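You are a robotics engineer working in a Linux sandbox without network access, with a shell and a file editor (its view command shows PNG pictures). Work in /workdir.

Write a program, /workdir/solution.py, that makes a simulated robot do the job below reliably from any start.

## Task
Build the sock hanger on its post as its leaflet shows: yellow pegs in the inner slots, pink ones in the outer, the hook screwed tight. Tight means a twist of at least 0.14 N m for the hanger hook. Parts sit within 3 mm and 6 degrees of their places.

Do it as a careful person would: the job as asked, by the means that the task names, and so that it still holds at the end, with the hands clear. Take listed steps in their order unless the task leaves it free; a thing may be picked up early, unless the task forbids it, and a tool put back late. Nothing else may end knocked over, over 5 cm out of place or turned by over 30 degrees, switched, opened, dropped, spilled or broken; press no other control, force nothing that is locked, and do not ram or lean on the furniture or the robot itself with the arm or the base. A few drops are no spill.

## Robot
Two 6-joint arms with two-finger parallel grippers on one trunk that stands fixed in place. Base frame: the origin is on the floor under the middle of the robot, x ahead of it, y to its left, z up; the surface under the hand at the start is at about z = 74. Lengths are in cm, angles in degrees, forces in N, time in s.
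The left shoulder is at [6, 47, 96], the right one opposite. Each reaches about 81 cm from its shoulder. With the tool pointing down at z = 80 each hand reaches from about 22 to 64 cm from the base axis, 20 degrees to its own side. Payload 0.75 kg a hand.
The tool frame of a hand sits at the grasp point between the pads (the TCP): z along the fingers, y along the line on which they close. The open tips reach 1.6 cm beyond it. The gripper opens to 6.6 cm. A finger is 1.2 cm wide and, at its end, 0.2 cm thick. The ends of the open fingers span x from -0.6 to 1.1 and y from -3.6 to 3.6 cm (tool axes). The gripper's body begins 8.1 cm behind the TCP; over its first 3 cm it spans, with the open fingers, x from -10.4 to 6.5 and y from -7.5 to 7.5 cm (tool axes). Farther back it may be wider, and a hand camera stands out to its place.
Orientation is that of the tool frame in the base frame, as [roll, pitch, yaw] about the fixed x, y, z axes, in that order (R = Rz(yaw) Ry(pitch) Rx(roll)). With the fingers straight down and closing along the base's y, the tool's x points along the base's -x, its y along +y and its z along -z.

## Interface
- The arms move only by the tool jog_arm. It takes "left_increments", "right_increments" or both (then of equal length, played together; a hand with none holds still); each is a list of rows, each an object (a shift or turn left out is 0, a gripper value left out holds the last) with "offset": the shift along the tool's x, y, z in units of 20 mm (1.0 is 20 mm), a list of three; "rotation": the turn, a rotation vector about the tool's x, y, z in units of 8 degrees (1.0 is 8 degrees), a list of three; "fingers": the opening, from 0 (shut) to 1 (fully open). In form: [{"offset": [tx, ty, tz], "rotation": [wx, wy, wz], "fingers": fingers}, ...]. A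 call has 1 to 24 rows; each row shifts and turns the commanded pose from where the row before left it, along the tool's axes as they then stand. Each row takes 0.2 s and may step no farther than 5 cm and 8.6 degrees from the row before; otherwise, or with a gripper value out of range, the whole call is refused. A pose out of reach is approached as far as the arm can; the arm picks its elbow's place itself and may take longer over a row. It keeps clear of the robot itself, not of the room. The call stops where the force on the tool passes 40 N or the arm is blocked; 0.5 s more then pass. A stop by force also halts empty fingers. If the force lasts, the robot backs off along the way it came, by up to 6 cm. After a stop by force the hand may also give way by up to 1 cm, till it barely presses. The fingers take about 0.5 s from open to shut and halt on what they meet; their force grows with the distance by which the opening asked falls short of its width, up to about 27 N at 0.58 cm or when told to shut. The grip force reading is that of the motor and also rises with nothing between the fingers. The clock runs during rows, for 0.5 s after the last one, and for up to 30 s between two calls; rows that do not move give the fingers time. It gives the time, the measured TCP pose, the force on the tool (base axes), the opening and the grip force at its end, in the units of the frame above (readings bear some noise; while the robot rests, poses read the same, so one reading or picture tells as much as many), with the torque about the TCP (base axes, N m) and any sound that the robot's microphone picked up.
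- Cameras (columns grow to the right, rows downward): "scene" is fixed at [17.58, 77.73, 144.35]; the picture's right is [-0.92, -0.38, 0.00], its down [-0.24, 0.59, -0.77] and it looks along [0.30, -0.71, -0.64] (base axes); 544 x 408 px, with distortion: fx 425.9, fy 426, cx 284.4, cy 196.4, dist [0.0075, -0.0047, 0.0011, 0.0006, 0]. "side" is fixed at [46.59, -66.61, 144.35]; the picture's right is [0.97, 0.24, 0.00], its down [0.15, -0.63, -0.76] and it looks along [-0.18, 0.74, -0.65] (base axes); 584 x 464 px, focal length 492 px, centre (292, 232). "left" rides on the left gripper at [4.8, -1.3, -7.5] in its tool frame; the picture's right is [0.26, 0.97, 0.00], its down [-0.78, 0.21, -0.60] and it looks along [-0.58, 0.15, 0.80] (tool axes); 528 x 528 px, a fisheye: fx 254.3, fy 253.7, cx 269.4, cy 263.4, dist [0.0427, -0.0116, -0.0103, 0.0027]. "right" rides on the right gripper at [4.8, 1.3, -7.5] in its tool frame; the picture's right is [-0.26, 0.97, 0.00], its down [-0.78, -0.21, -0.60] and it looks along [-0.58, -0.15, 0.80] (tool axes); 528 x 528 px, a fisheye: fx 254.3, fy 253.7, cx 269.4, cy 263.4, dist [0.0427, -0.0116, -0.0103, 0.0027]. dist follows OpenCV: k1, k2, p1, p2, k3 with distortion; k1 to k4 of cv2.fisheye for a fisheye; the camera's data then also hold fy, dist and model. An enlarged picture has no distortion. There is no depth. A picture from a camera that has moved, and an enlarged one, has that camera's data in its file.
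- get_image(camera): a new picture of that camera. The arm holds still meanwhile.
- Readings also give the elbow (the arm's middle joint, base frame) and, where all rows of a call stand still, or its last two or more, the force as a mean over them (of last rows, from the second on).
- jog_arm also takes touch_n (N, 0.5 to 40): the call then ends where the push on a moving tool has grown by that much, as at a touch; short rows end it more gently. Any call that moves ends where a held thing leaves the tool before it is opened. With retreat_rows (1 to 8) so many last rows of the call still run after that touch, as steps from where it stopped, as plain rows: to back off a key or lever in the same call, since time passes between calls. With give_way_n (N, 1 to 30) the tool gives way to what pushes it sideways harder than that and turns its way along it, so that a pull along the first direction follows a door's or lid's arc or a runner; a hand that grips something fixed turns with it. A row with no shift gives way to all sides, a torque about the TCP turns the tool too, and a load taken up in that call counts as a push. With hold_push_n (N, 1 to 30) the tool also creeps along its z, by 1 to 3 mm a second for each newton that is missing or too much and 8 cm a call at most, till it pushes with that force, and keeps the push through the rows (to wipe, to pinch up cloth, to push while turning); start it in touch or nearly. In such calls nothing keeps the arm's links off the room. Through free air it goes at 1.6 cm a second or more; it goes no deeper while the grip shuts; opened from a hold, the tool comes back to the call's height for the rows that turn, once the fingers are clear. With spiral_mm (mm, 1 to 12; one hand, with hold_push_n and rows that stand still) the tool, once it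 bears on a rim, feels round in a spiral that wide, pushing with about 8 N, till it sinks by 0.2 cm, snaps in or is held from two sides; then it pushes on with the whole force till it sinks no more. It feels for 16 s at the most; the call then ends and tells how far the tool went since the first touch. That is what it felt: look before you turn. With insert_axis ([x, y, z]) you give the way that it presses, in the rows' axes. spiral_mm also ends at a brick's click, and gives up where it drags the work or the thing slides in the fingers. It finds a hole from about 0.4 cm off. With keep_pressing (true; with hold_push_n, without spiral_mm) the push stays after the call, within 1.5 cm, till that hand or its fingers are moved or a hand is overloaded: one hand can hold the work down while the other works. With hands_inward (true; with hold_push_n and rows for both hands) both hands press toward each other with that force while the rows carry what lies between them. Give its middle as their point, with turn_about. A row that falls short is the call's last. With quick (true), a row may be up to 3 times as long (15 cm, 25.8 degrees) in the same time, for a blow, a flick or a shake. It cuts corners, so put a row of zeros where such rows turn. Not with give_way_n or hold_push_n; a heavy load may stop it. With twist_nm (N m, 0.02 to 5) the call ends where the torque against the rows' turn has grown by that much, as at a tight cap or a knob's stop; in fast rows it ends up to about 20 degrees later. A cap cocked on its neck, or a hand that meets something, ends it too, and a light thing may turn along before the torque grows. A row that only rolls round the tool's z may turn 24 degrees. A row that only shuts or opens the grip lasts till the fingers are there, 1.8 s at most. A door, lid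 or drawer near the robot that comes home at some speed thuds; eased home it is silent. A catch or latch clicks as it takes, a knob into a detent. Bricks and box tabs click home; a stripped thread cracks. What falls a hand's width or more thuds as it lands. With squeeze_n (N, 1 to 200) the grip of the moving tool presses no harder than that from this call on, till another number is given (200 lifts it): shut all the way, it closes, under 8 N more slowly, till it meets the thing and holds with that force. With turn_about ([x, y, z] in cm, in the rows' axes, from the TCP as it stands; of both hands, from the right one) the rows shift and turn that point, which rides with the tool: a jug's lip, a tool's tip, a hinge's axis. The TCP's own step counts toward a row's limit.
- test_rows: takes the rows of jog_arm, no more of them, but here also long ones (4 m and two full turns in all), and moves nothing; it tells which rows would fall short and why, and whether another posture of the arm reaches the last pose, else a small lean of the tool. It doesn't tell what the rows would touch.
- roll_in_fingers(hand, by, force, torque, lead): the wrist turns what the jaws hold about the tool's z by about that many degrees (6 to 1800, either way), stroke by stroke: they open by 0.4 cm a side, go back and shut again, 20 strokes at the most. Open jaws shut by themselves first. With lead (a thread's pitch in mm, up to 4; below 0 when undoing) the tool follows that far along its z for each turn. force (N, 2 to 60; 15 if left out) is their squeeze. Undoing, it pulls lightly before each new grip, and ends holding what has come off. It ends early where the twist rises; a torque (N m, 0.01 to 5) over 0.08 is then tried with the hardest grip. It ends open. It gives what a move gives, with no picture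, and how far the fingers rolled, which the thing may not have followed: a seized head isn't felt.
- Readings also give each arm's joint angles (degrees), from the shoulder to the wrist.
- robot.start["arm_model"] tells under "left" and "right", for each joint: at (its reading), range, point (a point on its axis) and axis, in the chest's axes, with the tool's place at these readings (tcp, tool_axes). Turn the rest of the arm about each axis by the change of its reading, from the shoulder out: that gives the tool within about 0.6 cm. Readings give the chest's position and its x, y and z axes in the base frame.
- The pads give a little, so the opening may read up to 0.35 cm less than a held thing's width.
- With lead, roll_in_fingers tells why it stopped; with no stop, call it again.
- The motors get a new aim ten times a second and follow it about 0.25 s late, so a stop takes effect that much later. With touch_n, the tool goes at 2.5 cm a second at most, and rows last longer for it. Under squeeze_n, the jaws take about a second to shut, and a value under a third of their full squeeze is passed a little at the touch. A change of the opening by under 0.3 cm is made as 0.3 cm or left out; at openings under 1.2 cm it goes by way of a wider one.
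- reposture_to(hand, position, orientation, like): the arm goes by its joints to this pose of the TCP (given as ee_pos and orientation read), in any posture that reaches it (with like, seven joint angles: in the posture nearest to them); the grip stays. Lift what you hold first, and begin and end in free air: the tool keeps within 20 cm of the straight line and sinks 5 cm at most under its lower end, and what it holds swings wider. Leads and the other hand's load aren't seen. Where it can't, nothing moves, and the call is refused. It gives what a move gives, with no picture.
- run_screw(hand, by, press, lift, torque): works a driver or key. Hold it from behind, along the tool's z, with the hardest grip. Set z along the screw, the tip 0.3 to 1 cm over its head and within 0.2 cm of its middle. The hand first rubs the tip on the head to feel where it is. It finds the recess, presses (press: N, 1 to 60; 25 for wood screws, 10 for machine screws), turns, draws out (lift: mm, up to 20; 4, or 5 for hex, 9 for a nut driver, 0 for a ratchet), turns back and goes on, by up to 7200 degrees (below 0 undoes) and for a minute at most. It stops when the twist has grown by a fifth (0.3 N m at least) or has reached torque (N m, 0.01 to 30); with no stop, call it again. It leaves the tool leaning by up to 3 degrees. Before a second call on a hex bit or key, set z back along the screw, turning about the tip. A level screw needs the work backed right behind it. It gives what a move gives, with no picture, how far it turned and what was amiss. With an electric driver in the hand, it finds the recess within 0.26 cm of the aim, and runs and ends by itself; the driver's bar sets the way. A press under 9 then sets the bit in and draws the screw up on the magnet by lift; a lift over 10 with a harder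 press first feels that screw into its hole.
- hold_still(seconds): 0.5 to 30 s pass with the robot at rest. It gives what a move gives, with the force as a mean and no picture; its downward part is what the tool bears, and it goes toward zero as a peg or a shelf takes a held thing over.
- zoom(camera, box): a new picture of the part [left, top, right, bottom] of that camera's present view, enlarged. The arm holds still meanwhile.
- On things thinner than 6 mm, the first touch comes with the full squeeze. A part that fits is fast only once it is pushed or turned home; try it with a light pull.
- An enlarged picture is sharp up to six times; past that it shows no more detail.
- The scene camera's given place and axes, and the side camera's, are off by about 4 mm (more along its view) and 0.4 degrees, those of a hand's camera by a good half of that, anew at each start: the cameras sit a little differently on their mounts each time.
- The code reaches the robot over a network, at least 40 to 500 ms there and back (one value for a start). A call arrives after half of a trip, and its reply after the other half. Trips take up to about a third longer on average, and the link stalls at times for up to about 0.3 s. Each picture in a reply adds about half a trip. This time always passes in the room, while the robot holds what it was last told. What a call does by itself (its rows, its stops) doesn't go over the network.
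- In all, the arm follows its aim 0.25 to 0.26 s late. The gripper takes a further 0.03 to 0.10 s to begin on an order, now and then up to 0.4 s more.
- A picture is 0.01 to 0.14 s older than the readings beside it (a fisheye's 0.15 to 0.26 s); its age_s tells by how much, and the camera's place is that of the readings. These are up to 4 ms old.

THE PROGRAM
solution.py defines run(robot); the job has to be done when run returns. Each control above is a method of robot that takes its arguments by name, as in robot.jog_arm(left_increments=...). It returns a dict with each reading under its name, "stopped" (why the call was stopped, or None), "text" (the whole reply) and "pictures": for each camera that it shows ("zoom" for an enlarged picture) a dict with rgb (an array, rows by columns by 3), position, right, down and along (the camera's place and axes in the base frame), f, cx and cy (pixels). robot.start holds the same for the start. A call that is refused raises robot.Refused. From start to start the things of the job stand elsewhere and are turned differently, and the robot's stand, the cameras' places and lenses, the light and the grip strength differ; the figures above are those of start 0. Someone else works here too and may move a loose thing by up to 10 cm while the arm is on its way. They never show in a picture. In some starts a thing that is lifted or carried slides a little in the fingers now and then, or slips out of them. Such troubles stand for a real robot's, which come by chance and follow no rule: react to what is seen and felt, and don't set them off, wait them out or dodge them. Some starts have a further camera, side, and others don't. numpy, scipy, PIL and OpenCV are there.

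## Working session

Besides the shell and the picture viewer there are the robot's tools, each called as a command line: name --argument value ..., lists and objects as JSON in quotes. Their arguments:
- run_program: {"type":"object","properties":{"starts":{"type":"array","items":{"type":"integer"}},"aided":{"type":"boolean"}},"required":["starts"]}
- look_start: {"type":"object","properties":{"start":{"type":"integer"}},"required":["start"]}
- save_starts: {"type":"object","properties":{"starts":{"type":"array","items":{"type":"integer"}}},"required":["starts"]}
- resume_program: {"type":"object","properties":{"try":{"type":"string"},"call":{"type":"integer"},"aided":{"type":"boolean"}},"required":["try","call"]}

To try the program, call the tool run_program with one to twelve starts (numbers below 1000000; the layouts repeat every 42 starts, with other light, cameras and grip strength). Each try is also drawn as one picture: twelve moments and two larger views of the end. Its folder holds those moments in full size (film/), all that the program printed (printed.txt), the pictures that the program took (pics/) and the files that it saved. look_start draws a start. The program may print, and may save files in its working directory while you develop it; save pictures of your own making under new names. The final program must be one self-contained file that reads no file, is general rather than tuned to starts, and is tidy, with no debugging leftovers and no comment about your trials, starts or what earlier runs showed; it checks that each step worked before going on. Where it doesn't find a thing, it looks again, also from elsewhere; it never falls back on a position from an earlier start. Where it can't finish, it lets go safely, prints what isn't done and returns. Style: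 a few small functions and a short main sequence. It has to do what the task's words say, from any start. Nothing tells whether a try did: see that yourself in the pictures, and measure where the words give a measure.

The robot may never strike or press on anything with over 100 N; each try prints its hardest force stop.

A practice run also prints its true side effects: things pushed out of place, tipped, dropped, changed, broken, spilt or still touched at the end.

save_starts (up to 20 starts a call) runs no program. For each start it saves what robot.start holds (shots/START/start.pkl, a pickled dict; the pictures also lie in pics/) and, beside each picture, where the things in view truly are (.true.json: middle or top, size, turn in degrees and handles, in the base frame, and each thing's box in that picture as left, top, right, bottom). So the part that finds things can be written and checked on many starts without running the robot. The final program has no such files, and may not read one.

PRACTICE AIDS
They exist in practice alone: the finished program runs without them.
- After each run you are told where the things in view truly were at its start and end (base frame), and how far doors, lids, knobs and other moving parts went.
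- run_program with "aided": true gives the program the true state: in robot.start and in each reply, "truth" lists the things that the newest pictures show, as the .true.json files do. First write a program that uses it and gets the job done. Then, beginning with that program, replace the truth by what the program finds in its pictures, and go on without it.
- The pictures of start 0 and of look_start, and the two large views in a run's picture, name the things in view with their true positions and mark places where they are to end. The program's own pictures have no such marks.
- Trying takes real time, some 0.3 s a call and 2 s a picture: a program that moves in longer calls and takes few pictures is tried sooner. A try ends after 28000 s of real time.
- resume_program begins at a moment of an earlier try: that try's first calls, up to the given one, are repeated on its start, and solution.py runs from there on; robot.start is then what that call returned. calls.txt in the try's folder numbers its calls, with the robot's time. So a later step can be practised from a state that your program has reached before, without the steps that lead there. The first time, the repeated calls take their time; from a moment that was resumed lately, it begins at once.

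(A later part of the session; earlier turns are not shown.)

View /workdir/a.png

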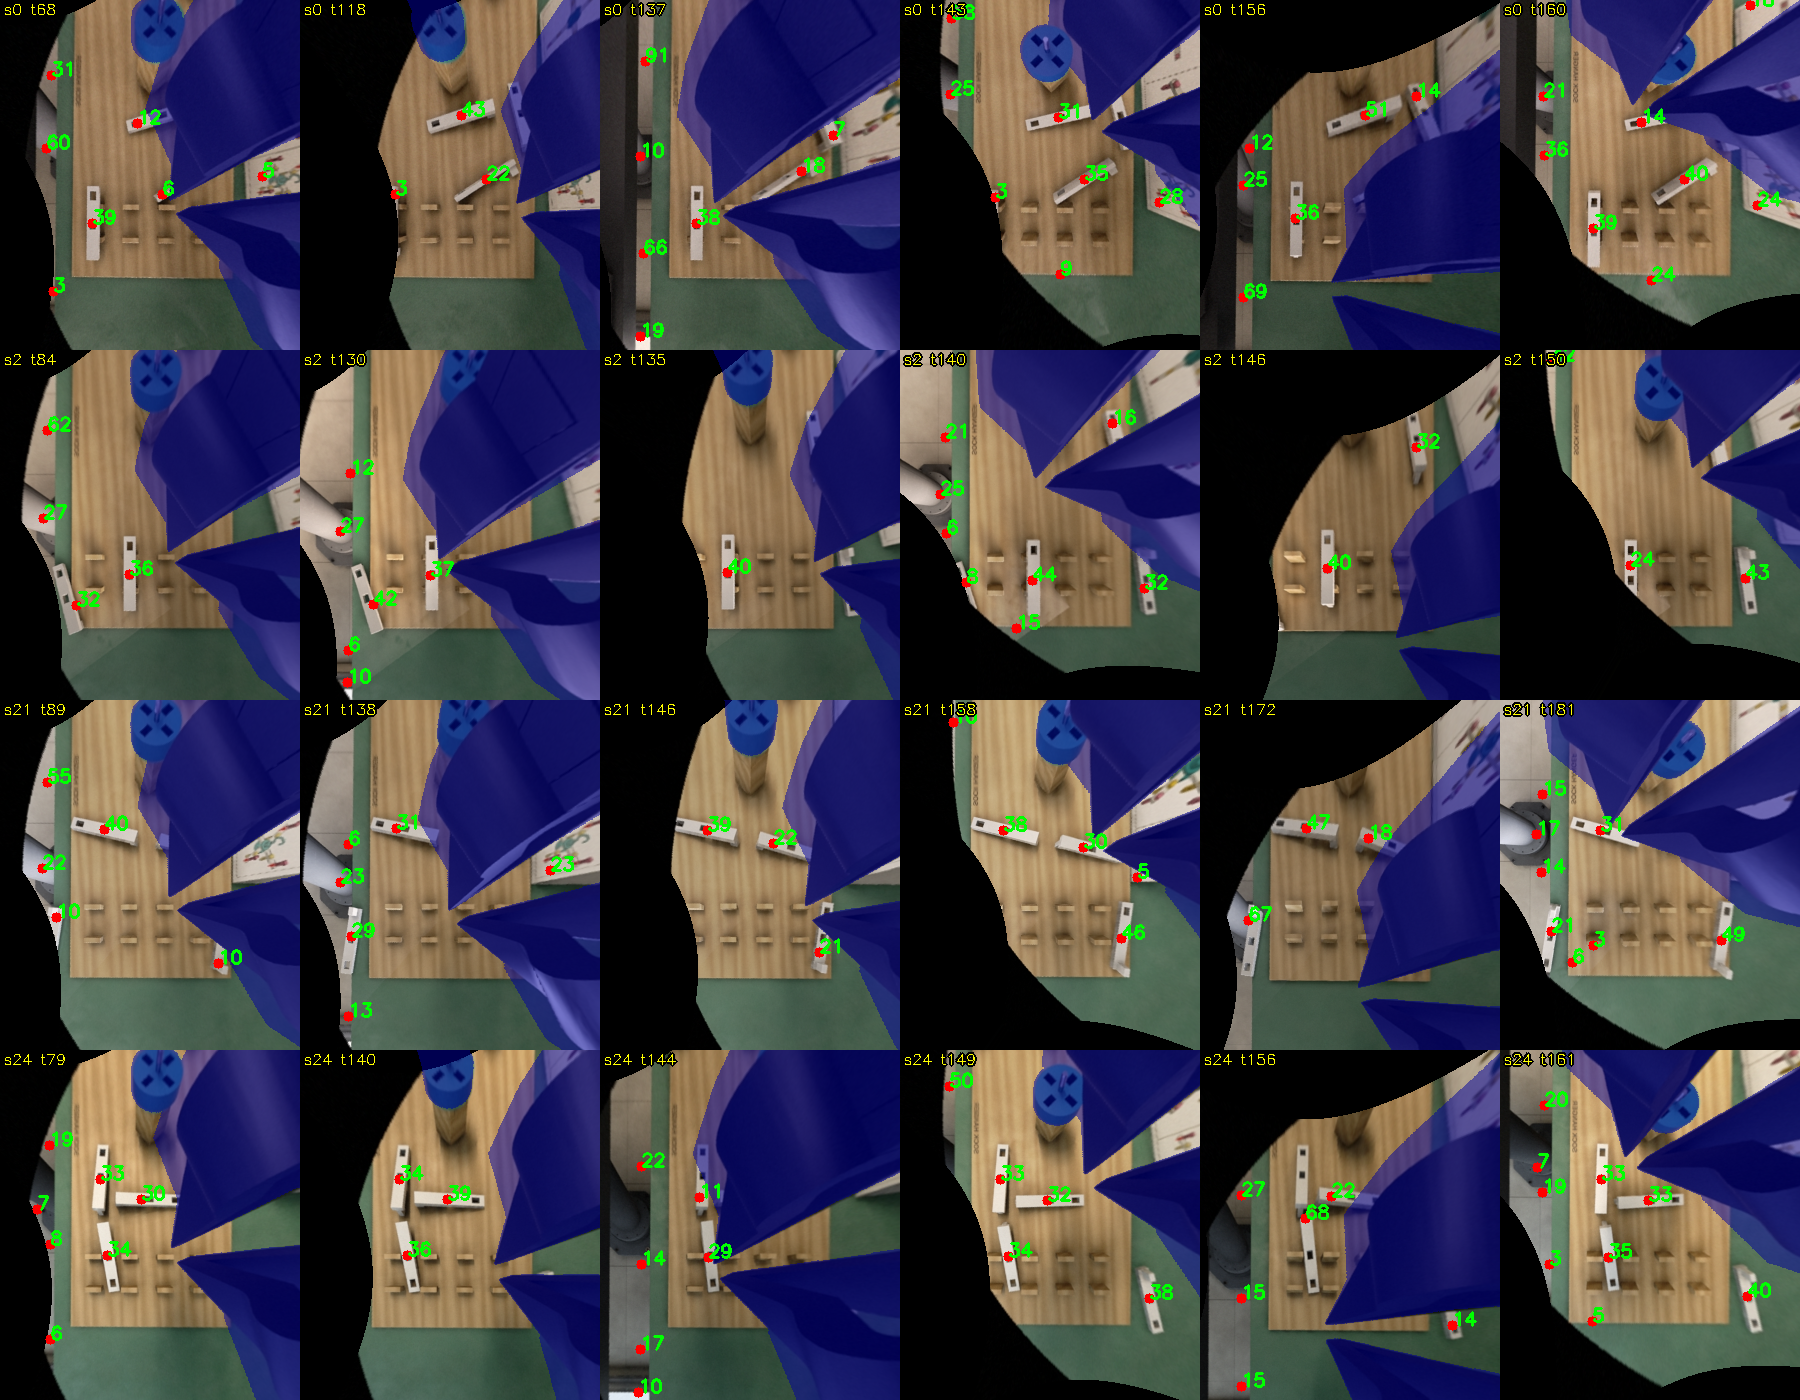

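```bash
cd /workdir && wc -l src/* && cat src/10_geometry.py src/20_parts.py src/30_vision.py
```

```text
  172 src/10_geometry.py
  104 src/20_parts.py
  198 src/30_vision.py
   38 src/40_kinematics.py
  133 src/50_hand.py
   89 src/60_scene.py
  183 src/70_finding.py
  101 src/75_survey.py
  105 src/78_fitting.py
  179 src/80_planning.py
  189 src/85_skills.py
  126 src/90_job.py
 1617 total
import contextlib
import copy
import functools
import heapq
import itertools

import cv2
import numpy as np
from scipy.optimize import least_squares
from scipy.spatial import ConvexHull
from scipy.spatial.transform import Rotation

# ---------------------------------------------------------------- geometry (cm, degrees, 4 x 4 poses)

X, Y, Z = np.eye(3)
inv = np.linalg.inv
norm = np.linalg.norm


def unit(v):
    return v / np.maximum(norm(v, axis=-1, keepdims=True), 1e-9)


def soft(value, low, high):
    return np.clip((value - low) / (high - low), 0, 1)


def shift(v):
    pose = np.tile(np.eye(4), np.shape(v)[:-1] + (1, 1))
    pose[..., :3, 3] = v
    return pose


def turn(rotvec):
    pose = shift(0 * rotvec)
    matrices = Rotation.from_rotvec(np.reshape(rotvec, (-1, 3)), degrees=True).as_matrix()
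    pose[..., :3, :3] = matrices.reshape(pose.shape[:-2] + (3, 3))
    return pose


def frame(origin, y, z):
    """The pose at origin with this z axis and, as nearly as can be, this y axis."""
    z = unit(np.asarray(z, float))
    x = unit(np.cross(y, z))
    pose = shift(origin)
    pose[:3, :3] = np.column_stack([x, np.cross(z, x), z])
    return pose


def apply(pose, points):
    return points @ pose[:3, :3].T + pose[:3, 3]


def rotvec(pose):
    return Rotation.from_matrix(pose[:3, :3]).as_rotvec(degrees=True)


def angle(a, b):
    return np.degrees(np.arccos(np.clip(unit(a) @ unit(b), -1, 1)))


def gap(a, b):
    """Distance and angle between two poses."""
    return norm(a[:3, 3] - b[:3, 3]), norm(rotvec(inv(a) @ b))


def blend(a, b, share):
    pose = a @ turn(share * rotvec(inv(a) @ b))
    pose[:3, 3] = a[:3, 3] + share * (b[:3, 3] - a[:3, 3])
    return pose


def box(xs, ys, zs):
    return np.array(list(itertools.product(xs, ys, zs)), float)


def ring(radius, z, count=36):
    a = np.arange(count) * 2 * np.pi / count
    return np.column_stack([radius * np.cos(a), radius * np.sin(a), np.full(count, z)])


def cylinder(radius, low, high, count=24):
    return np.vstack([ring(radius, low, count), ring(radius, high, count)])


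def rect(xs, ys, z):
    return box(xs, ys, [z])[[0, 1, 3, 2]]


def loop(points, radius=0.0):
    return [(a, b, radius) for a, b in zip(points, np.roll(points, -1, 0))]


def prism(low, high, radius=0.0):
    return loop(low, radius) + loop(high, radius) + [(a, b, radius) for a, b in zip(low, high)]


class Solids:
    """Convex bodies, each given by its corners. rim holds points along their edges, about grain apart."""

    def __init__(self, bodies, grain=0.5):
        self.corners = [np.asarray(b, float) for b in bodies]
        hulls = [ConvexHull(b) for b in self.corners]
        planes = [np.unique(hull.equations.round(5), axis=0) for hull in hulls]
        self.first = np.cumsum([0] + [len(p) for p in planes[:-1]])
        self.planes = np.vstack(planes).astype(np.float32)
        self.extent = np.vstack(self.corners)
        self.low, self.high = self.extent.min(0), self.extent.max(0)
        self.middle = (self.low + self.high) / 2
        self.size = norm(self.extent - self.middle, axis=1).max()
        lines = [np.linspace(a, b, 2 + int(norm(b - a) / grain))
                 for hull in hulls for face in hull.simplices for a, b, _ in loop(hull.points[face])]
        points = np.vstack([self.extent] + lines)
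        self.rim = points[np.unique((points / grain).round(), axis=0, return_index=True)[1]]

    def heights(self, points):
        return points.astype(np.float32) @ self.planes[:, :3].T + self.planes[:, 3]

    def distance(self, points):
        """How far each point lies outside (negative: inside)."""
        return np.maximum.reduceat(self.heights(points), self.first, axis=-1).min(-1)

    def nearest(self, points, most):
        """The least distance of these points, or most if that is less."""
        points = points[((points > self.low - most) & (points < self.high + most)).all(1)]
        return min(most, self.distance(points).min()) if len(points) else most

    def cut(self, points, eye, grow=0.0):
        """Whether a body lies on the line from each point to the eye."""
        near, far = self.heights(points) - grow, self.heights(eye) - grow
        with np.errstate(divide='ignore', invalid='ignore'):
            t = near / (near - far)
        enter = np.where(near > 0, np.where(far > 0, 2, t), 0)
        leave = np.where((near <= 0) & (far > 0), t, 1)
        return (np.maximum.reduceat(enter, self.first, axis=1)
                < np.minimum.reduceat(leave, self.first, axis=1)).any(1)


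class Shape(Solids):
    """A part: its bodies, its colour, and points on its edges (round ones have a radius)."""

    def __init__(self, colour, bodies, edges, spacing=0.14):
        super().__init__(bodies)
        self.colour = colour
        samples = []
        for a, b, radius in edges:
            count = max(1, round(norm(b - a) / spacing))
            for share in (np.arange(count) + 0.5) / count:
                for r in {radius, -radius}:
                    samples.append([*(a + share * (b - a)), *unit(b - a), r])
        samples = np.array(samples)
        self.points, self.tangents, self.radii = samples[:, :3], samples[:, 3:6], samples[:, 6:]

    def outline(self, eye):
        """The edge points that an eye (in the part's frame) sees, with their tangents."""
        points = self.points + self.radii * unit(np.cross(self.tangents, eye - self.points))
        seen = ~self.cut(points, eye, -0.012)
        return points[seen], self.tangents[seen]


def clearance(bodies, obstacles, most):
    """The least distance between two lists of (solids, pose), or most if that is less."""
    for other, place in obstacles:
        back = inv(place)
        for solids, pose in bodies:
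            pose = back @ pose
            middle = apply(pose, solids.middle)
            if norm(middle - np.clip(middle, other.low, other.high)) < solids.size + most:
                most = solids.nearest(apply(inv(pose), other.rim), other.nearest(apply(pose, solids.rim), most))
                if most <= 0:
                    return most
    return most
# ---------------------------------------------------------------- the parts, the board and the gripper

SLOTS = {'yellow': 7.8, 'pink': 13.2}  # the slots' distances from the hub's axis
ARM_TOP = 1.0
RING = 7.62  # how high the middle of the hook's ring is
TIP = np.array([0.33, 0, 1.6])  # between the fingers' ends, in the tool frame
CAMERA = np.array([4.8, 0, -7.5])  # about where it rides
WIDE_OPEN = 6.6


def hub_shape():
    """Origin: the middle of the top face. The sockets lie on the x and y axes."""
    edges = loop(ring(3.6, 0, 72)) + loop(ring(3.6, -2.2, 72)) + [(-2.2 * Z, 0 * Z, 3.6), (Z, 2.3 * Z, 0.4)]
    for k in range(4):
        edges += loop(apply(turn(90 * k * Z), rect((1.27, 2.93), (-0.53, 0.53), 0)))
    return Shape('teal', [cylinder(3.6, -2.2, 0), cylinder(0.4, 0, 2.4, 12)], edges)


def arm_shapes():
    """An arm, and its tenon's edges alone; in the hub's frame, as it sits in the socket on the x axis."""
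    (a0, a1), (b0, b1) = [(r - 0.83, r + 0.83) for r in SLOTS.values()]
    length, width, slot, height = (1.3, 15.0), (-1.1, 1.1), (-0.57, 0.57), (0, ARM_TOP)
    tenon = ((1.3, 2.9), (-0.5, 0.5), (-2.0, 0))
    bodies = [box(length, ys, height) for ys in ((-1.1, -0.57), (0.57, 1.1))] + [box(*tenon[:2], (-2.0, ARM_TOP))]
    bodies += [box(xs, width, height) for xs in ((1.3, a0), (a1, b0), (b1, 15.0))]
    edges = []
    for xs, ys, zs in ((length, width, height), tenon, ((a0, a1), slot, height), ((b0, b1), slot, height)):
        edges += prism(rect(xs, ys, zs[0]), rect(xs, ys, zs[1]))
    root, end = [rect(*tenon[:2], z) for z in (0, -2.0)]
    return Shape('white', bodies, edges), Shape('white', bodies, loop(end) + [(a, b, 0) for a, b in zip(root, end)], 0.07)


def peg_shapes(colour):
    """A peg, and its head alone. Origin: under the middle of the head."""
    core, bevel = ((-0.95, 0.95), (-0.53, 0.53), (0.15, 1.05)), 0.15
    outward = unit(np.array([v for v in itertools.product((-1.0, 0, 1), repeat=3) if any(v)]))
    head = (box(*core)[:, None] + bevel * outward).reshape(-1, 3)
    neck, knee, tip = [rect((-x, x), (-0.5, 0.5), z) for x, z in ((0.75, 0), (0.75, -4.8), (0.33, -5.8))]
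    edges = prism(*[rect(*core[:2], z) for z in core[2]], bevel)
    body = loop(neck) + loop(tip) + [(a, b, 0) for a, b in zip([*neck, *knee], [*knee, *tip])]
    return Shape(colour, [head, np.vstack([neck, knee, tip])], edges + body, 0.1), Shape(colour, [head], edges, 0.07)


def hook_shape():
    """Origin: under the middle of the disc. The wire lies in the x-z plane."""
    sweep = np.radians(np.linspace(235, -20, 9))
    wire = np.vstack([3.25 * Z, 4.8 * Z, RING * Z + 2.2 * np.column_stack([np.cos(sweep), 0 * sweep, np.sin(sweep)])])
    foot, shoulder, neck = [ring(radius, z, 12) for radius, z in ((1.4, 0.6), (1.4, 2.55), (0.5, 3.25))]
    bodies = [cylinder(2.8, 0, 0.6), np.vstack([foot, shoulder, neck])]
    edges = loop(ring(2.8, 0, 48)) + loop(ring(2.8, 0.6, 48)) + loop(foot)
    edges += [(0 * Z, 0.6 * Z, 2.8), (0.6 * Z, 2.55 * Z, 1.38)]
    for a, b in zip(wire, wire[1:]):
        bodies.append(apply(frame(a, Y, b - a), cylinder(0.38, 0, norm(b - a), 8)))
        edges.append((a, b, 0.38))
    return Shape('teal', bodies, edges)


HUB, (ARM, TENON), HOOK = hub_shape(), arm_shapes(), hook_shape()
FLIP = shift(ARM_TOP * Z) @ turn(180 * X)  # turns an arm upside down
HEADS = dict(map(peg_shapes, SLOTS))  # what shows of each kind of peg over its rack
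PEGS = {shape.colour: shape for shape in HEADS}
NAMES = {ARM: 'arm', HOOK: 'hook', **{shape: colour + ' peg' for colour, shape in PEGS.items()}}

# The board's frame: its origin is the hub's, x points away from the robot and y along the board.
BOARD_TOP, TABLE_TOP, RACK_TOP = -9.6, -10.5, -3.2
BOARD_X, BOARD_Y, RACK_X = (-16.3, 17.3), (-41, 41), (-0.5, 7.5)
GROUND = Solids([box((-60, 60), (-80, 80), (TABLE_TOP - 9, TABLE_TOP)),
                 box(BOARD_X, BOARD_Y, (TABLE_TOP - 9, BOARD_TOP))], 200)
POST = Solids([apply(turn(45 * Z), box((-2.3, 2.3), (-2.3, 2.3), (BOARD_TOP, -2.2)))], 0.8)
RACKS = Solids([box((x - 1.25, x + 1.25), (-38.7, -18.4), (RACK_TOP - 1, RACK_TOP)) for x in RACK_X]
               + [box((x - 1.25, x + 1.25), ys, (BOARD_TOP, RACK_TOP)) for x in RACK_X
                  for ys in ((-38.7, -37.7), (-19.4, -18.4))], 0.8)
RESTS = Solids([box((x - 1.6, x + 1.6), (y - 0.4, y + 0.4), (BOARD_TOP, BOARD_TOP + 2.4))
                for x in (-10.8, -3.8, 3.2, 10.2) for y in (26.3, 32.8)], 0.8)
LEAFLET = Solids([np.vstack([box((18.3, 42), (-22.7, 22.7), [TABLE_TOP]), box((37, 42), (-24, 24), [17])])], 3)
STAND = Solids([box((-40, 18), (-65, 65), (0, 84))], 200)  # what the robot stands on, in the base frame


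def blade(opening, side):
    """A finger's end and its section 4.7 cm farther back."""
    sections = (((-0.17, 0.84), (0, 0.146), 1.6), ((-2.02, 1.71), (0.55, 2.45), -3.1))
    return [(rect(*section) + opening / 2 * Y) * [1, side, 1] for section in sections]


@functools.cache
def fingers(opening):
    bodies, edges = [], []
    for side in (-1, 1):
        tip, middle = blade(opening, side)
        ys = side * (opening / 2 + np.array([0.7, 2.85]))
        knuckle = np.vstack([middle, box((-2.8, 2.9), ys, (-4.1, -5.3)), box((-2.1, 2.1), ys, [-7.7])])
        bodies += [np.vstack([tip, middle]), knuckle]
        edges += loop(tip) + [(a, a + 0.7 * (b - a), 0) for a, b in zip(tip, middle)]
    return Shape('grey', bodies, edges, 0.1)


RAIL = Solids([box((-2.4, 2.4), (-8, 8), (-10.5, -7.5))], 1.0)
HOUSING = Solids([box((2, 6.7), (-2.4, 2.4), (-10.3, -7.0)), box((-4.2, 2.5), (-2.5, 2.5), (-14, -8.3)),
                  box((-10.5, -4), (-2.8, 2.8), (-14.6, -10)), cylinder(4.2, -24, -14, 8)], 1.0)
LIMBS = Solids([box((-3, 9), (-5, 5), (0, 33))], 3), Solids([cylinder(3.8, -3, 30, 8)], 3)


def gripper(pose, opening):
    return [(fingers(round(opening, 1)), pose), (RAIL, pose), (HOUSING, pose)]
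# ---------------------------------------------------------------- pictures and fitting parts to them


class View:
    """One picture with its camera. pose is the camera's place in the base frame, as read."""

    def __init__(self, picture):
        self.pose = shift(picture['position'])
        self.pose[:3, :3] = Rotation.from_matrix(
            np.column_stack([picture[k] for k in ('right', 'down', 'along')])).as_matrix()
        self.focal = np.array([picture['f'], picture.get('fy', picture['f'])])
        self.centre = np.array([picture['cx'], picture['cy']]) - 0.5
        self.fisheye = picture['dist'] if picture.get('model') == 'fisheye' else None
        self.rgb = picture['rgb']
        self.image = cv2.GaussianBlur(self.rgb.astype(np.float32), (0, 0), 0.8) + 12
        self.masks = {}
        self.screens = []

    def bend(self, theta):
        return theta * np.polyval([*self.fisheye[::-1], 1], theta ** 2)

    def project(self, points):
        """Pixels of points given in the camera's frame."""
        flat = points[..., :2]
        if self.fisheye is None:
            return flat / np.maximum(points[..., 2:], 0.1) * self.focal + self.centre
        theta = np.arctan2(norm(flat, axis=-1, keepdims=True), points[..., 2:])
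        return unit(flat) * self.bend(np.minimum(theta, 1.4)) * self.focal + self.centre

    def rays(self, pixels):
        flat = (pixels - self.centre) / self.focal
        if self.fisheye is None:
            return unit(np.concatenate([flat, np.ones_like(flat[..., :1])], -1))
        table = np.linspace(0, 1.4, 200)
        theta = np.interp(norm(flat, axis=-1, keepdims=True), self.bend(table), table)
        return np.concatenate([unit(flat) * np.sin(theta), np.cos(theta)], -1)

    def inside(self, pixels, margin=2):
        return ((pixels > margin) & (pixels < np.array(self.rgb.shape[1::-1]) - 1 - margin)).all(-1)

    def sees(self, points):
        return (self.inside(self.project(points)) & (points[:, 2] > 0)).any()

    def hidden(self):
        """The pixels that fingers and known parts cover."""
        covered = np.zeros(self.rgb.shape[:2], np.uint8)
        for solids, place, _ in self.screens:
            if isinstance(solids, Shape):
                covered |= silhouette(self, solids, place)
        return covered

    def mask(self, colour):
        """How well each pixel matches a part's colour, from 0 to 1."""
        if colour not in self.masks:
            r, g, b = np.moveaxis(np.log(self.image), 2, 0)
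            self.masks[colour] = {
                'teal': lambda: soft(np.minimum(g, b + 0.05) - r, 0.2, 0.42),
                'yellow': lambda: soft(g - b, 0.62, 0.95) * soft(r - g, 0.65, 0.45),
                'pink': lambda: soft(r - g, 0.22, 0.36) * soft(b - g, -0.12, 0.02),
                'white': lambda: soft(r - b, 0.42, 0.24) * soft(g - r, 0.12, 0.04) * soft(r - g, 0.3, 0.2)
                * soft(g, 4.1, 4.5),
                'grey': lambda: soft(r - b, 0.42, 0.24) * soft(g - r, 0.12, 0.04),
            }[colour]().astype(np.float32)
        return self.masks[colour]


def sample(image, pixels):
    return cv2.remap(image, pixels.astype(np.float32), None, cv2.INTER_LINEAR, borderMode=cv2.BORDER_REPLICATE)


def nudge(pose, pivot, step):
    """Shift a pose by step[:3] and turn it by step[3:] about a point, all in its own frame."""
    return pose @ shift(pivot + step[:3]) @ turn(step[3:]) @ shift(-pivot)


class EdgeScan:
    """Edge strength across a part's outline, for a part at a pose in the camera's frame."""

    def __init__(self, view, shape, pose, span, most=420):
        eye = inv(pose)[:3, 3]
        points, tangents = shape.outline(eye)
        total = len(points)
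        keep = view.inside(view.project(apply(pose, points))) & (norm(np.cross(tangents, unit(eye - points)), axis=1) > 0.2)
        for solids, place, grow in view.screens:
            keep &= ~solids.cut(apply(inv(place) @ pose, points), inv(place)[:3, 3], grow)
        self.share = keep.sum() / max(total, 1)
        keep = np.flatnonzero(keep)[::max(1, int(np.ceil(keep.sum() / most)))]
        self.view, self.points, tangents = view, points[keep], tangents[keep]
        if len(keep) < 12:
            self.share = 0
            return
        self.pixels = view.project(apply(pose, self.points))
        along = unit(view.project(apply(pose, self.points + 0.01 * tangents)) - self.pixels)
        self.across = along[:, ::-1] * [-1, 1]
        self.steps = np.arange(-span - 1, span + 2)
        line = self.pixels[:, None] + self.steps[:, None] * self.across[:, None]
        tone = sum(sample(view.image, line + k * along[:, None]) for k in (-1.5, 0, 1.5)) / 3
        slope = norm(np.gradient(tone, axis=1), axis=2)
        strength = slope ** 2 / (slope ** 2 + (0.03 * tone.mean(2)) ** 2)
        strength *= (slope / (cv2.dilate(slope, np.ones((1, 5))) + 1e-6)) ** 4
        self.inner = True
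        for side in (-1, 1):
            beyond = apply(inv(pose), 200 * view.rays(self.pixels + 2 * side * self.across))
            solid = shape.cut(beyond, eye)
            match = sample(view.mask(shape.colour), line + 2.5 * side * self.across[:, None])
            strength *= np.where(solid[:, None], 0.35 + 0.65 * match, 1 - 0.6 * match)
            self.inner &= solid
        self.strength = strength * view.inside(line, 1)

    def offsets(self, pose):
        return ((self.view.project(apply(pose, self.points)) - self.pixels) * self.across).sum(1)

    def pull(self, pose, width):
        """For each point: how far off the likeliest edge lies, and how sure that is."""
        apart = self.steps - self.offsets(pose)[:, None]
        weight = self.strength * np.exp(-0.5 * (apart / width) ** 2)
        total = weight.sum(1)
        return (weight * apart).sum(1) / (total + 1e-9), total / (total + 0.25) * (~self.inner | (width < 5))

    def hits(self, pose):
        miss, sure = self.pull(pose, 1.0)
        return sure * (abs(miss) < 0.8)


class Fit:
    """A part's pose in the camera's frame, the share of its outline in view and how much of that matches."""

    def __init__(self, pose, share=0.0, match=0.0, info=None):
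        self.pose, self.share, self.match, self.info = pose, share, match, info


def fit(view, shape, guess, slack=(0.5, 4.0), span=12, axes=np.eye(3), start=None):
    """Draw a part's outline, from the guess or from another start, onto the edges within span pixels.

    slack: how far (cm, degrees) the guess may be off, along and about these axes of the part's frame."""
    pose, basis = guess if start is None else start, np.kron(np.eye(2), axes)
    stiffness = basis / np.concatenate([np.broadcast_to(s, 3) for s in slack]) ** 2.0 @ basis.T
    probes = [nudge(np.eye(4), shape.middle, 0.01 * e) for e in np.eye(6)]
    widths = [w for w in (24, 16, 11, 8, 5.5, 4, 2.8, 2, 1.4, 1.2) if w <= span / 2]
    for k, width in enumerate(widths):
        if k % 2 == 0:
            scan = EdgeScan(view, shape, pose, int(2.5 * width + 2))
            if not scan.share:
                return Fit(pose)
            slopes = np.column_stack([scan.offsets(pose @ probe) / 0.01 for probe in probes])
        for _ in range(4):
            miss, sure = scan.pull(pose, width)
            weighted = slopes.T * sure / (width + 1) ** 2 / 2
            away = inv(pose) @ guess
            back = np.concatenate([apply(away, shape.middle) - shape.middle, rotvec(away)])
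            info = weighted @ slopes
            pose = nudge(pose, shape.middle, 1.3 * np.linalg.solve(info + stiffness, weighted @ miss + stiffness @ back))
    return Fit(pose, scan.share, np.average(scan.hits(pose), weights=1 - 0.7 * scan.inner), info / 100 + stiffness)


def match_outlines(view, shape, poses, reach):
    """Slide the silhouette of each pose (all about one point) by up to reach over the part's colour.

    Gives the best score and its pose."""
    middle = apply(poses[0], shape.middle)
    facing = frame(0 * Z, Y, middle)
    cell = shape.size / 32
    focal, half, slide = norm(middle) / cell, 42, int(reach / cell) + 1
    axis = np.arange(-half - slide, half + slide + 1) / focal
    rays = apply(facing, np.dstack([*np.meshgrid(axis, axis), np.ones((len(axis),) * 2)]))
    pixels = view.project(rays)
    known = view.inside(pixels, 0) & (rays[..., 2] > 0.1)
    known &= sample(view.hidden, pixels) == 0
    patch = np.where(known, 2 * sample(view.mask(shape.colour), pixels) - 1, -0.1).astype(np.float32)
    away = norm(np.dstack(np.mgrid[-slide:slide + 1, -slide:slide + 1]), axis=2) / slide
    found = []
    for pose in poses:
        stencil = np.zeros((2 * half + 1,) * 2, np.uint8)
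        local = inv(facing) @ pose
        for body in shape.corners:
            p = apply(local, body)
            corners = ((p[:, :2] / np.maximum(p[:, 2:], 0.1) * focal + half) * 8).astype(np.int32)
            cv2.fillConvexPoly(stencil, cv2.convexHull(corners), 1, shift=3)
        halo = cv2.dilate(stencil, np.ones((9, 9), np.uint8)) - stencil
        scores = cv2.matchTemplate(patch, (stencil - 0.5 * halo).astype(np.float32), cv2.TM_CCORR)
        scores -= 0.5 * halo.sum() + 0.05 * stencil.sum() * away ** 2
        row, col = np.unravel_index(scores.argmax(), scores.shape)
        moved = unit(apply(facing, np.array([col - slide, row - slide, focal]))) * norm(middle)
        found.append((scores[row, col] * cell ** 2, shift(moved - middle) @ pose))
    return max(found, key=lambda f: f[0])


def silhouette(view, solids, pose):
    """The pixels that bodies at this pose in the camera's frame cover."""
    covered = np.zeros(view.rgb.shape[:2], np.uint8)
    for body in solids.corners:
        points = apply(pose, body)
        points = (points[:, None] + np.linspace(0, 1, 9)[:, None, None, None] * (points - points[:, None])).reshape(-1, 3)
        points = points[points[:, 2] > 0.5]
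        if len(points):
            cv2.fillConvexPoly(covered, cv2.convexHull(np.clip(view.project(points), -3e4, 3e4).astype(np.int32)), 1)
    return covered
```

```bash
cd /workdir && cat src/40_kinematics.py src/50_hand.py src/60_scene.py
```

```text
# ---------------------------------------------------------------- the arms' kinematics

UPPER_ARM, FOREARM, HAND = np.array([6.0, 0, 30]), 30.0, 20.0
AXES = np.array([Z, Y, Y, Z, Y, Z])
LOW = np.array([-175.0, -104, 2, -175, -105, -175])
HIGH = np.array([175.0, 70, 178, 175, 126, 175])
NEVER = np.inf  # the cost of what can't be done


def links(shoulder, joints):
    """The frames of the six joints and of the TCP, for one set of joint angles or for many."""
    joints = np.asarray(joints, float)
    pose = np.broadcast_to(shift(shoulder), joints.shape[:-1] + (4, 4))
    frames = []
    for k, link in enumerate((0 * Z, 0 * Z, UPPER_ARM, 0 * Z, FOREARM * Z, 0 * Z)):
        pose = pose @ shift(link) @ turn(joints[..., k, None] * AXES[k])
        frames.append(pose)
    return frames + [pose @ shift(HAND * Z)]


def solve(shoulder, poses):
    """Joint angles (elbow up, wrist bent down) for one TCP pose or for many; a stretched arm where it's too far."""
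    wrist = poses[..., :3, 3] - HAND * poses[..., :3, 2] - shoulder
    upper, kink = norm(UPPER_ARM), np.arctan2(UPPER_ARM[0], UPPER_ARM[2])
    bend = np.arccos(np.clip(((wrist ** 2).sum(-1) - upper ** 2 - FOREARM ** 2) / (2 * upper * FOREARM), -1, 1))
    waist = np.arctan2(wrist[..., 1], wrist[..., 0])
    lean = (np.arctan2(norm(wrist[..., :2], axis=-1), wrist[..., 2])
            - np.arctan2(FOREARM * np.sin(bend), upper + FOREARM * np.cos(bend)))
    forearm = turn(np.degrees(waist)[..., None] * Z) @ turn(np.degrees(lean + bend)[..., None] * Y)
    r = np.swapaxes(forearm[..., :3, :3], -1, -2) @ poses[..., :3, :3]
    return np.degrees(np.stack([waist, lean - kink, bend + kink, np.arctan2(r[..., 1, 2], r[..., 0, 2]),
                                np.arccos(np.clip(r[..., 2, 2], -1, 1)), np.arctan2(r[..., 2, 1], -r[..., 2, 0])], -1))


def strain(joints):
    """0 for an easy posture; it grows toward limits, a stretched elbow or a straight wrist, and is NEVER there."""
    spare = np.minimum(joints - [-90, -90, 30, -170, 11, -170], [90, 66.5, 170, 170, 121, 170] - joints)
    return np.where(spare.min(-1) > 0, (soft(spare, np.array([10, 8, 22, 25, 15, 25]), 0) ** 2).sum(-1), NEVER)
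# ---------------------------------------------------------------- a hand with its camera

SAG = np.array([0, -0.3, -0.15, 0, -0.05, 0])  # how far a joint's aim lies from where it rests, on average
FRICTION = np.array([0.12, 0.75, 0.4, 0.2, 0.25, 0.2])  # and how much farther ahead while it moves


class Trouble(Exception):
    """A step didn't work out."""


class Part:
    """play: by how many degrees the part may be turned from its known pose."""
    seated, play = False, 4.0

    def __init__(self, shape, pose):
        self.shape, self.pose = shape, pose


def read_pose(reply, name):
    pose = shift(reply[name + '_ee_pos'])
    pose[:3, :3] = Rotation.from_euler('xyz', reply[name + '_orientation'], degrees=True).as_matrix()
    return pose


def row_between(a, b):
    step = inv(a) @ b
    return {'offset': (step[:3, 3] / 2).tolist(), 'rotation': (rotvec(step) / 8).tolist()}


class Hand:
    """joints and pose are the readings put right by offsets; target is where the joints were last sent.

    held is the part in the fingers and grasp tells how it sits there."""

    def __init__(self, robot, name):
        self.robot, self.name = robot, name
        self.shoulder = np.add(robot.start['chest position'], robot.start['arm_model'][name]['point'][1])
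        self.home = np.array([-20.0 * np.sign(self.shoulder[1]), -18, 100, 0, 95, 0])
        self.lens = View(robot.start['pictures'][name])
        self.mount = self.given_mount = inv(read_pose(robot.start, name)) @ self.lens.pose
        self.offsets, self.bias = np.zeros(6), np.zeros(6)
        self.held = self.grasp = None
        self.update(robot.start)
        self.restart()

    def update(self, reply):
        self.reply, self.opening = reply, reply[self.name + '_grip_width']
        self.reading = solve(self.shoulder, read_pose(reply, self.name))
        self.joints = self.reading + self.offsets
        self.pose = self.pose_at(self.joints)
        if self.held:
            self.held.pose = self.pose @ inv(self.grasp.pose)

    def restart(self):
        """Go on from where the arm stands, as the robot does after a stop."""
        self.aim, self.target, self.way = self.reading, self.joints, np.zeros(6)

    def pose_at(self, joints):
        return links(self.shoulder, joints)[-1]

    def joints_for(self, poses):
        return solve(self.shoulder, poses)

    def jog(self, rows, **options):
        """Play rows; gives why the robot stopped, if it did."""
        for first in range(0, len(rows), 24):
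            self.update(self.robot.jog_arm(**{self.name + '_increments': rows[first:first + 24]}, **options))
            if self.reply['stopped']:
                self.restart()
                return self.reply['stopped']

    def follow(self, path, pace=3.5, still=2, **options):
        """Go through these joint angles, pace cm a row at most, aiming ahead of sag and friction."""
        poses = [self.pose_at(self.aim)]
        for joints in path:
            self.way = np.clip(self.way + (joints - self.target) / 0.2, -1, 1)
            aim = joints - self.offsets + SAG + FRICTION * self.way + self.bias
            for count in itertools.count(1):
                steps = self.pose_at(np.linspace(self.aim, aim, count + 1))
                if all(far <= pace and turned < 8.3 for far, turned in map(gap, steps, steps[1:])):
                    break
            poses += list(steps[1:])
            self.aim, self.target = aim, joints
        stopped = self.jog(list(map(row_between, poses, poses[1:])) + [{}] * still, **options)
        if stopped and not options:
            raise Trouble(f'the {self.name} hand was stopped: {stopped}')
        return stopped

    def line_to(self, pose, step=1.0, **options):
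        start = self.pose_at(self.target)
        far, turned = gap(start, pose)
        count = 1 + int(max(far / step, turned / 7))
        path = self.joints_for(np.array([blend(start, pose, (k + 1) / count) for k in range(count)]))
        if not ((path > LOW) & (path < HIGH)).all() or abs(np.diff([self.target, *path], axis=0)).max() > 40:
            raise Trouble(f"the {self.name} hand can't go straight there")
        return self.follow(path, **options)

    def miss(self):
        return gap(self.pose, self.pose_at(self.target))[0]

    def settle(self, within, tries=3):
        """In free air: correct the aim till the tool is this near to its target."""
        for _ in range(tries):
            if self.miss() < within or norm(self.reply[self.name + '_ft_force']) > 18:
                break
            self.bias = np.clip(self.bias + 0.8 * (self.target - self.joints), -2, 2)
            self.follow([self.target])

    def set_fingers(self, opening, **options):
        self.jog([{'fingers': min(opening / WIDE_OPEN, 1.0)}], **options)

    def bodies(self, joints=None, opening=None):
        """The gripper and the arm's links, as (solids, pose)."""
        frames = links(self.shoulder, self.joints if joints is None else joints)
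        return gripper(frames[-1], self.opening if opening is None else opening) + list(zip(LIMBS, frames[1:4:2]))

    def look(self, points=None):
        """A picture, enlarged around these points of the base frame if any are given."""
        if points is None:
            view = View(self.robot.get_image(camera=self.name)['pictures'][self.name])
        else:
            local = apply(inv(self.pose @ self.mount), points)
            flat = np.clip(local[:, :2] / np.maximum(local[:, 2:], 0.1), -1.25, 1.25)
            window = (flat.min(0) + flat.max(0)) / 2 + np.clip(np.ptp(flat, axis=0).max() / 2, 0.2, 0.75) * box(
                (-1, 1), (-1, 1), [0])[:, :2]
            pixels = self.lens.project(np.column_stack([window, np.ones(4)]))
            half = abs(pixels - pixels.mean(0)).mean()
            middle = np.clip(pixels.mean(0), half, np.array(self.lens.rgb.shape[1::-1]) - half)
            corners = [int(v) for v in (*(middle - half), *(middle + half))]
            view = View(self.robot.zoom(camera=self.name, box=corners)['pictures']['zoom'])
        view.reading = self.joints_for(view.pose @ inv(self.given_mount))
        view.pose = self.pose_at(view.reading + self.offsets) @ self.mount
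        return view
# ---------------------------------------------------------------- what stands where, and ways around it


class Scene:
    def __init__(self, robot):
        self.hands = [Hand(robot, name) for name in ('left', 'right')]
        self.hub = Part(HUB, shift([45, 0, 84.5]) @ turn(-45 * Z))  # only to steer by till the hub is found
        self.hub.seated, self.hub.play = True, 1.5
        self.parts, self.hints = [], []
        self.random = np.random.default_rng(0)

    @property
    def board(self):
        return self.hub.pose @ turn(45 * Z)

    def other(self, hand):
        return self.hands[hand is self.hands[0]]

    def forget(self, part):
        """Unless it is in a hand, a part has to be looked for again, first where it was."""
        if part in self.parts and all(hand.held is not part for hand in self.hands):
            self.parts.remove(part)
            self.hints.insert(0, apply(part.pose, part.shape.middle) * [1, 1, 0] + (self.board[2, 3] + BOARD_TOP) * Z)

    def shift_seated(self, part, pose):
        """Note where a seated part shows. The hub takes the board along, and all that is on it."""
        step = shift(apply(pose - part.pose, part.shape.middle))
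        for other in [part] + [other for other in self.parts if part is self.hub and other is not self.hands[0].held
                               and other is not self.hands[1].held]:
            other.pose = step @ other.pose

    def things(self, but=()):
        """All that isn't the robot's or in its hands, as (solids, pose)."""
        but = [*but, *(hand.held for hand in self.hands)]
        return ([(solids, self.board) for solids in (GROUND, POST, RACKS, RESTS, LEAFLET)] + [(STAND, np.eye(4))]
                + [(part.shape, part.pose) for part in [self.hub] + self.parts if part not in but])

    def obstacles(self, hand):
        other = self.other(hand)
        return self.things() + other.bodies() + ([(other.held.shape, other.held.pose)] if other.held else [])

    def room(self, hand, joints, most, obstacles=None):
        """The clearance of a hand, with what it holds, in this posture."""
        load = [(hand.held.shape, hand.pose_at(joints) @ inv(hand.grasp.pose))] if hand.held else []
        return clearance(load + hand.bodies(joints), obstacles or self.obstacles(hand), most)

    def is_free(self, hand, start, goal, margin):
        """Whether the way between two postures keeps the margin; toward ends that don't, less will do."""
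        obstacles = self.obstacles(hand)
        steps = np.linspace(start, goal, 2 + int((abs(goal - start) @ [1, 1, 0.8, 0.4, 0.4, 0.2]) / 1.5))
        ends = [self.room(hand, joints, margin, obstacles) for joints in (start, goal)]
        run = 0.25 * np.arange(len(steps))
        needs = np.minimum(margin, np.minimum(ends[0] + run, ends[1] + run[::-1]) - 0.3)
        return all(self.room(hand, steps[k], margin, obstacles) >= needs[k]
                   for k in self.random.permutation(len(steps)) if needs[k] > 0)

    def step_from(self, hand, joints):
        """A free step by chance, mostly up, back and toward home; None if it isn't free."""
        pose = shift(self.random.normal(4 * Z, 2.5)) @ hand.pose_at(joints) @ shift(-self.random.uniform(0, 4) * Z)
        step = hand.joints_for(pose)
        step += self.random.choice([0, 0, 0.3]) * self.random.random(6) * (hand.home - step)
        if strain(step) < NEVER and self.room(hand, step, 1.2) >= 1.2 and self.is_free(hand, joints, step, 1.0):
            return step

    def route(self, hand, goal):
        """Waypoints to a posture: steps branch out from both ends till two branches can be joined."""
        trees = [[hand.target]], [[goal]]
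        pairs = list(itertools.product(*trees))
        for k in range(400):
            for out, back in pairs:
                if self.is_free(hand, out[-1], back[-1], 2.0 if k < 200 else 1.2):
                    return out[1:] + back[::-1]
            tree, other = trees[k % 2], trees[1 - k % 2]
            stem = tree[self.random.integers(len(tree))]
            step, pairs = self.step_from(hand, stem[-1]), []
            if step is not None:
                tree.append(stem + [step])
                pairs = [(tree[-1], branch)[::1 - k % 2 * 2] for branch in other[:1] + other[1:][-3:]]
        raise Trouble(f'the {hand.name} hand finds no free way')

    def travel(self, hand, goal):
        hand.bias *= 0.5
        path = self.route(hand, goal)
        for joints in path:
            hand.follow([joints], pace=2.5 if hand.held else 4.0, still=2 * (joints is goal))

    def park(self, hand):
        if abs(hand.target - hand.home).max() > 3:
            self.travel(hand, hand.home)
```

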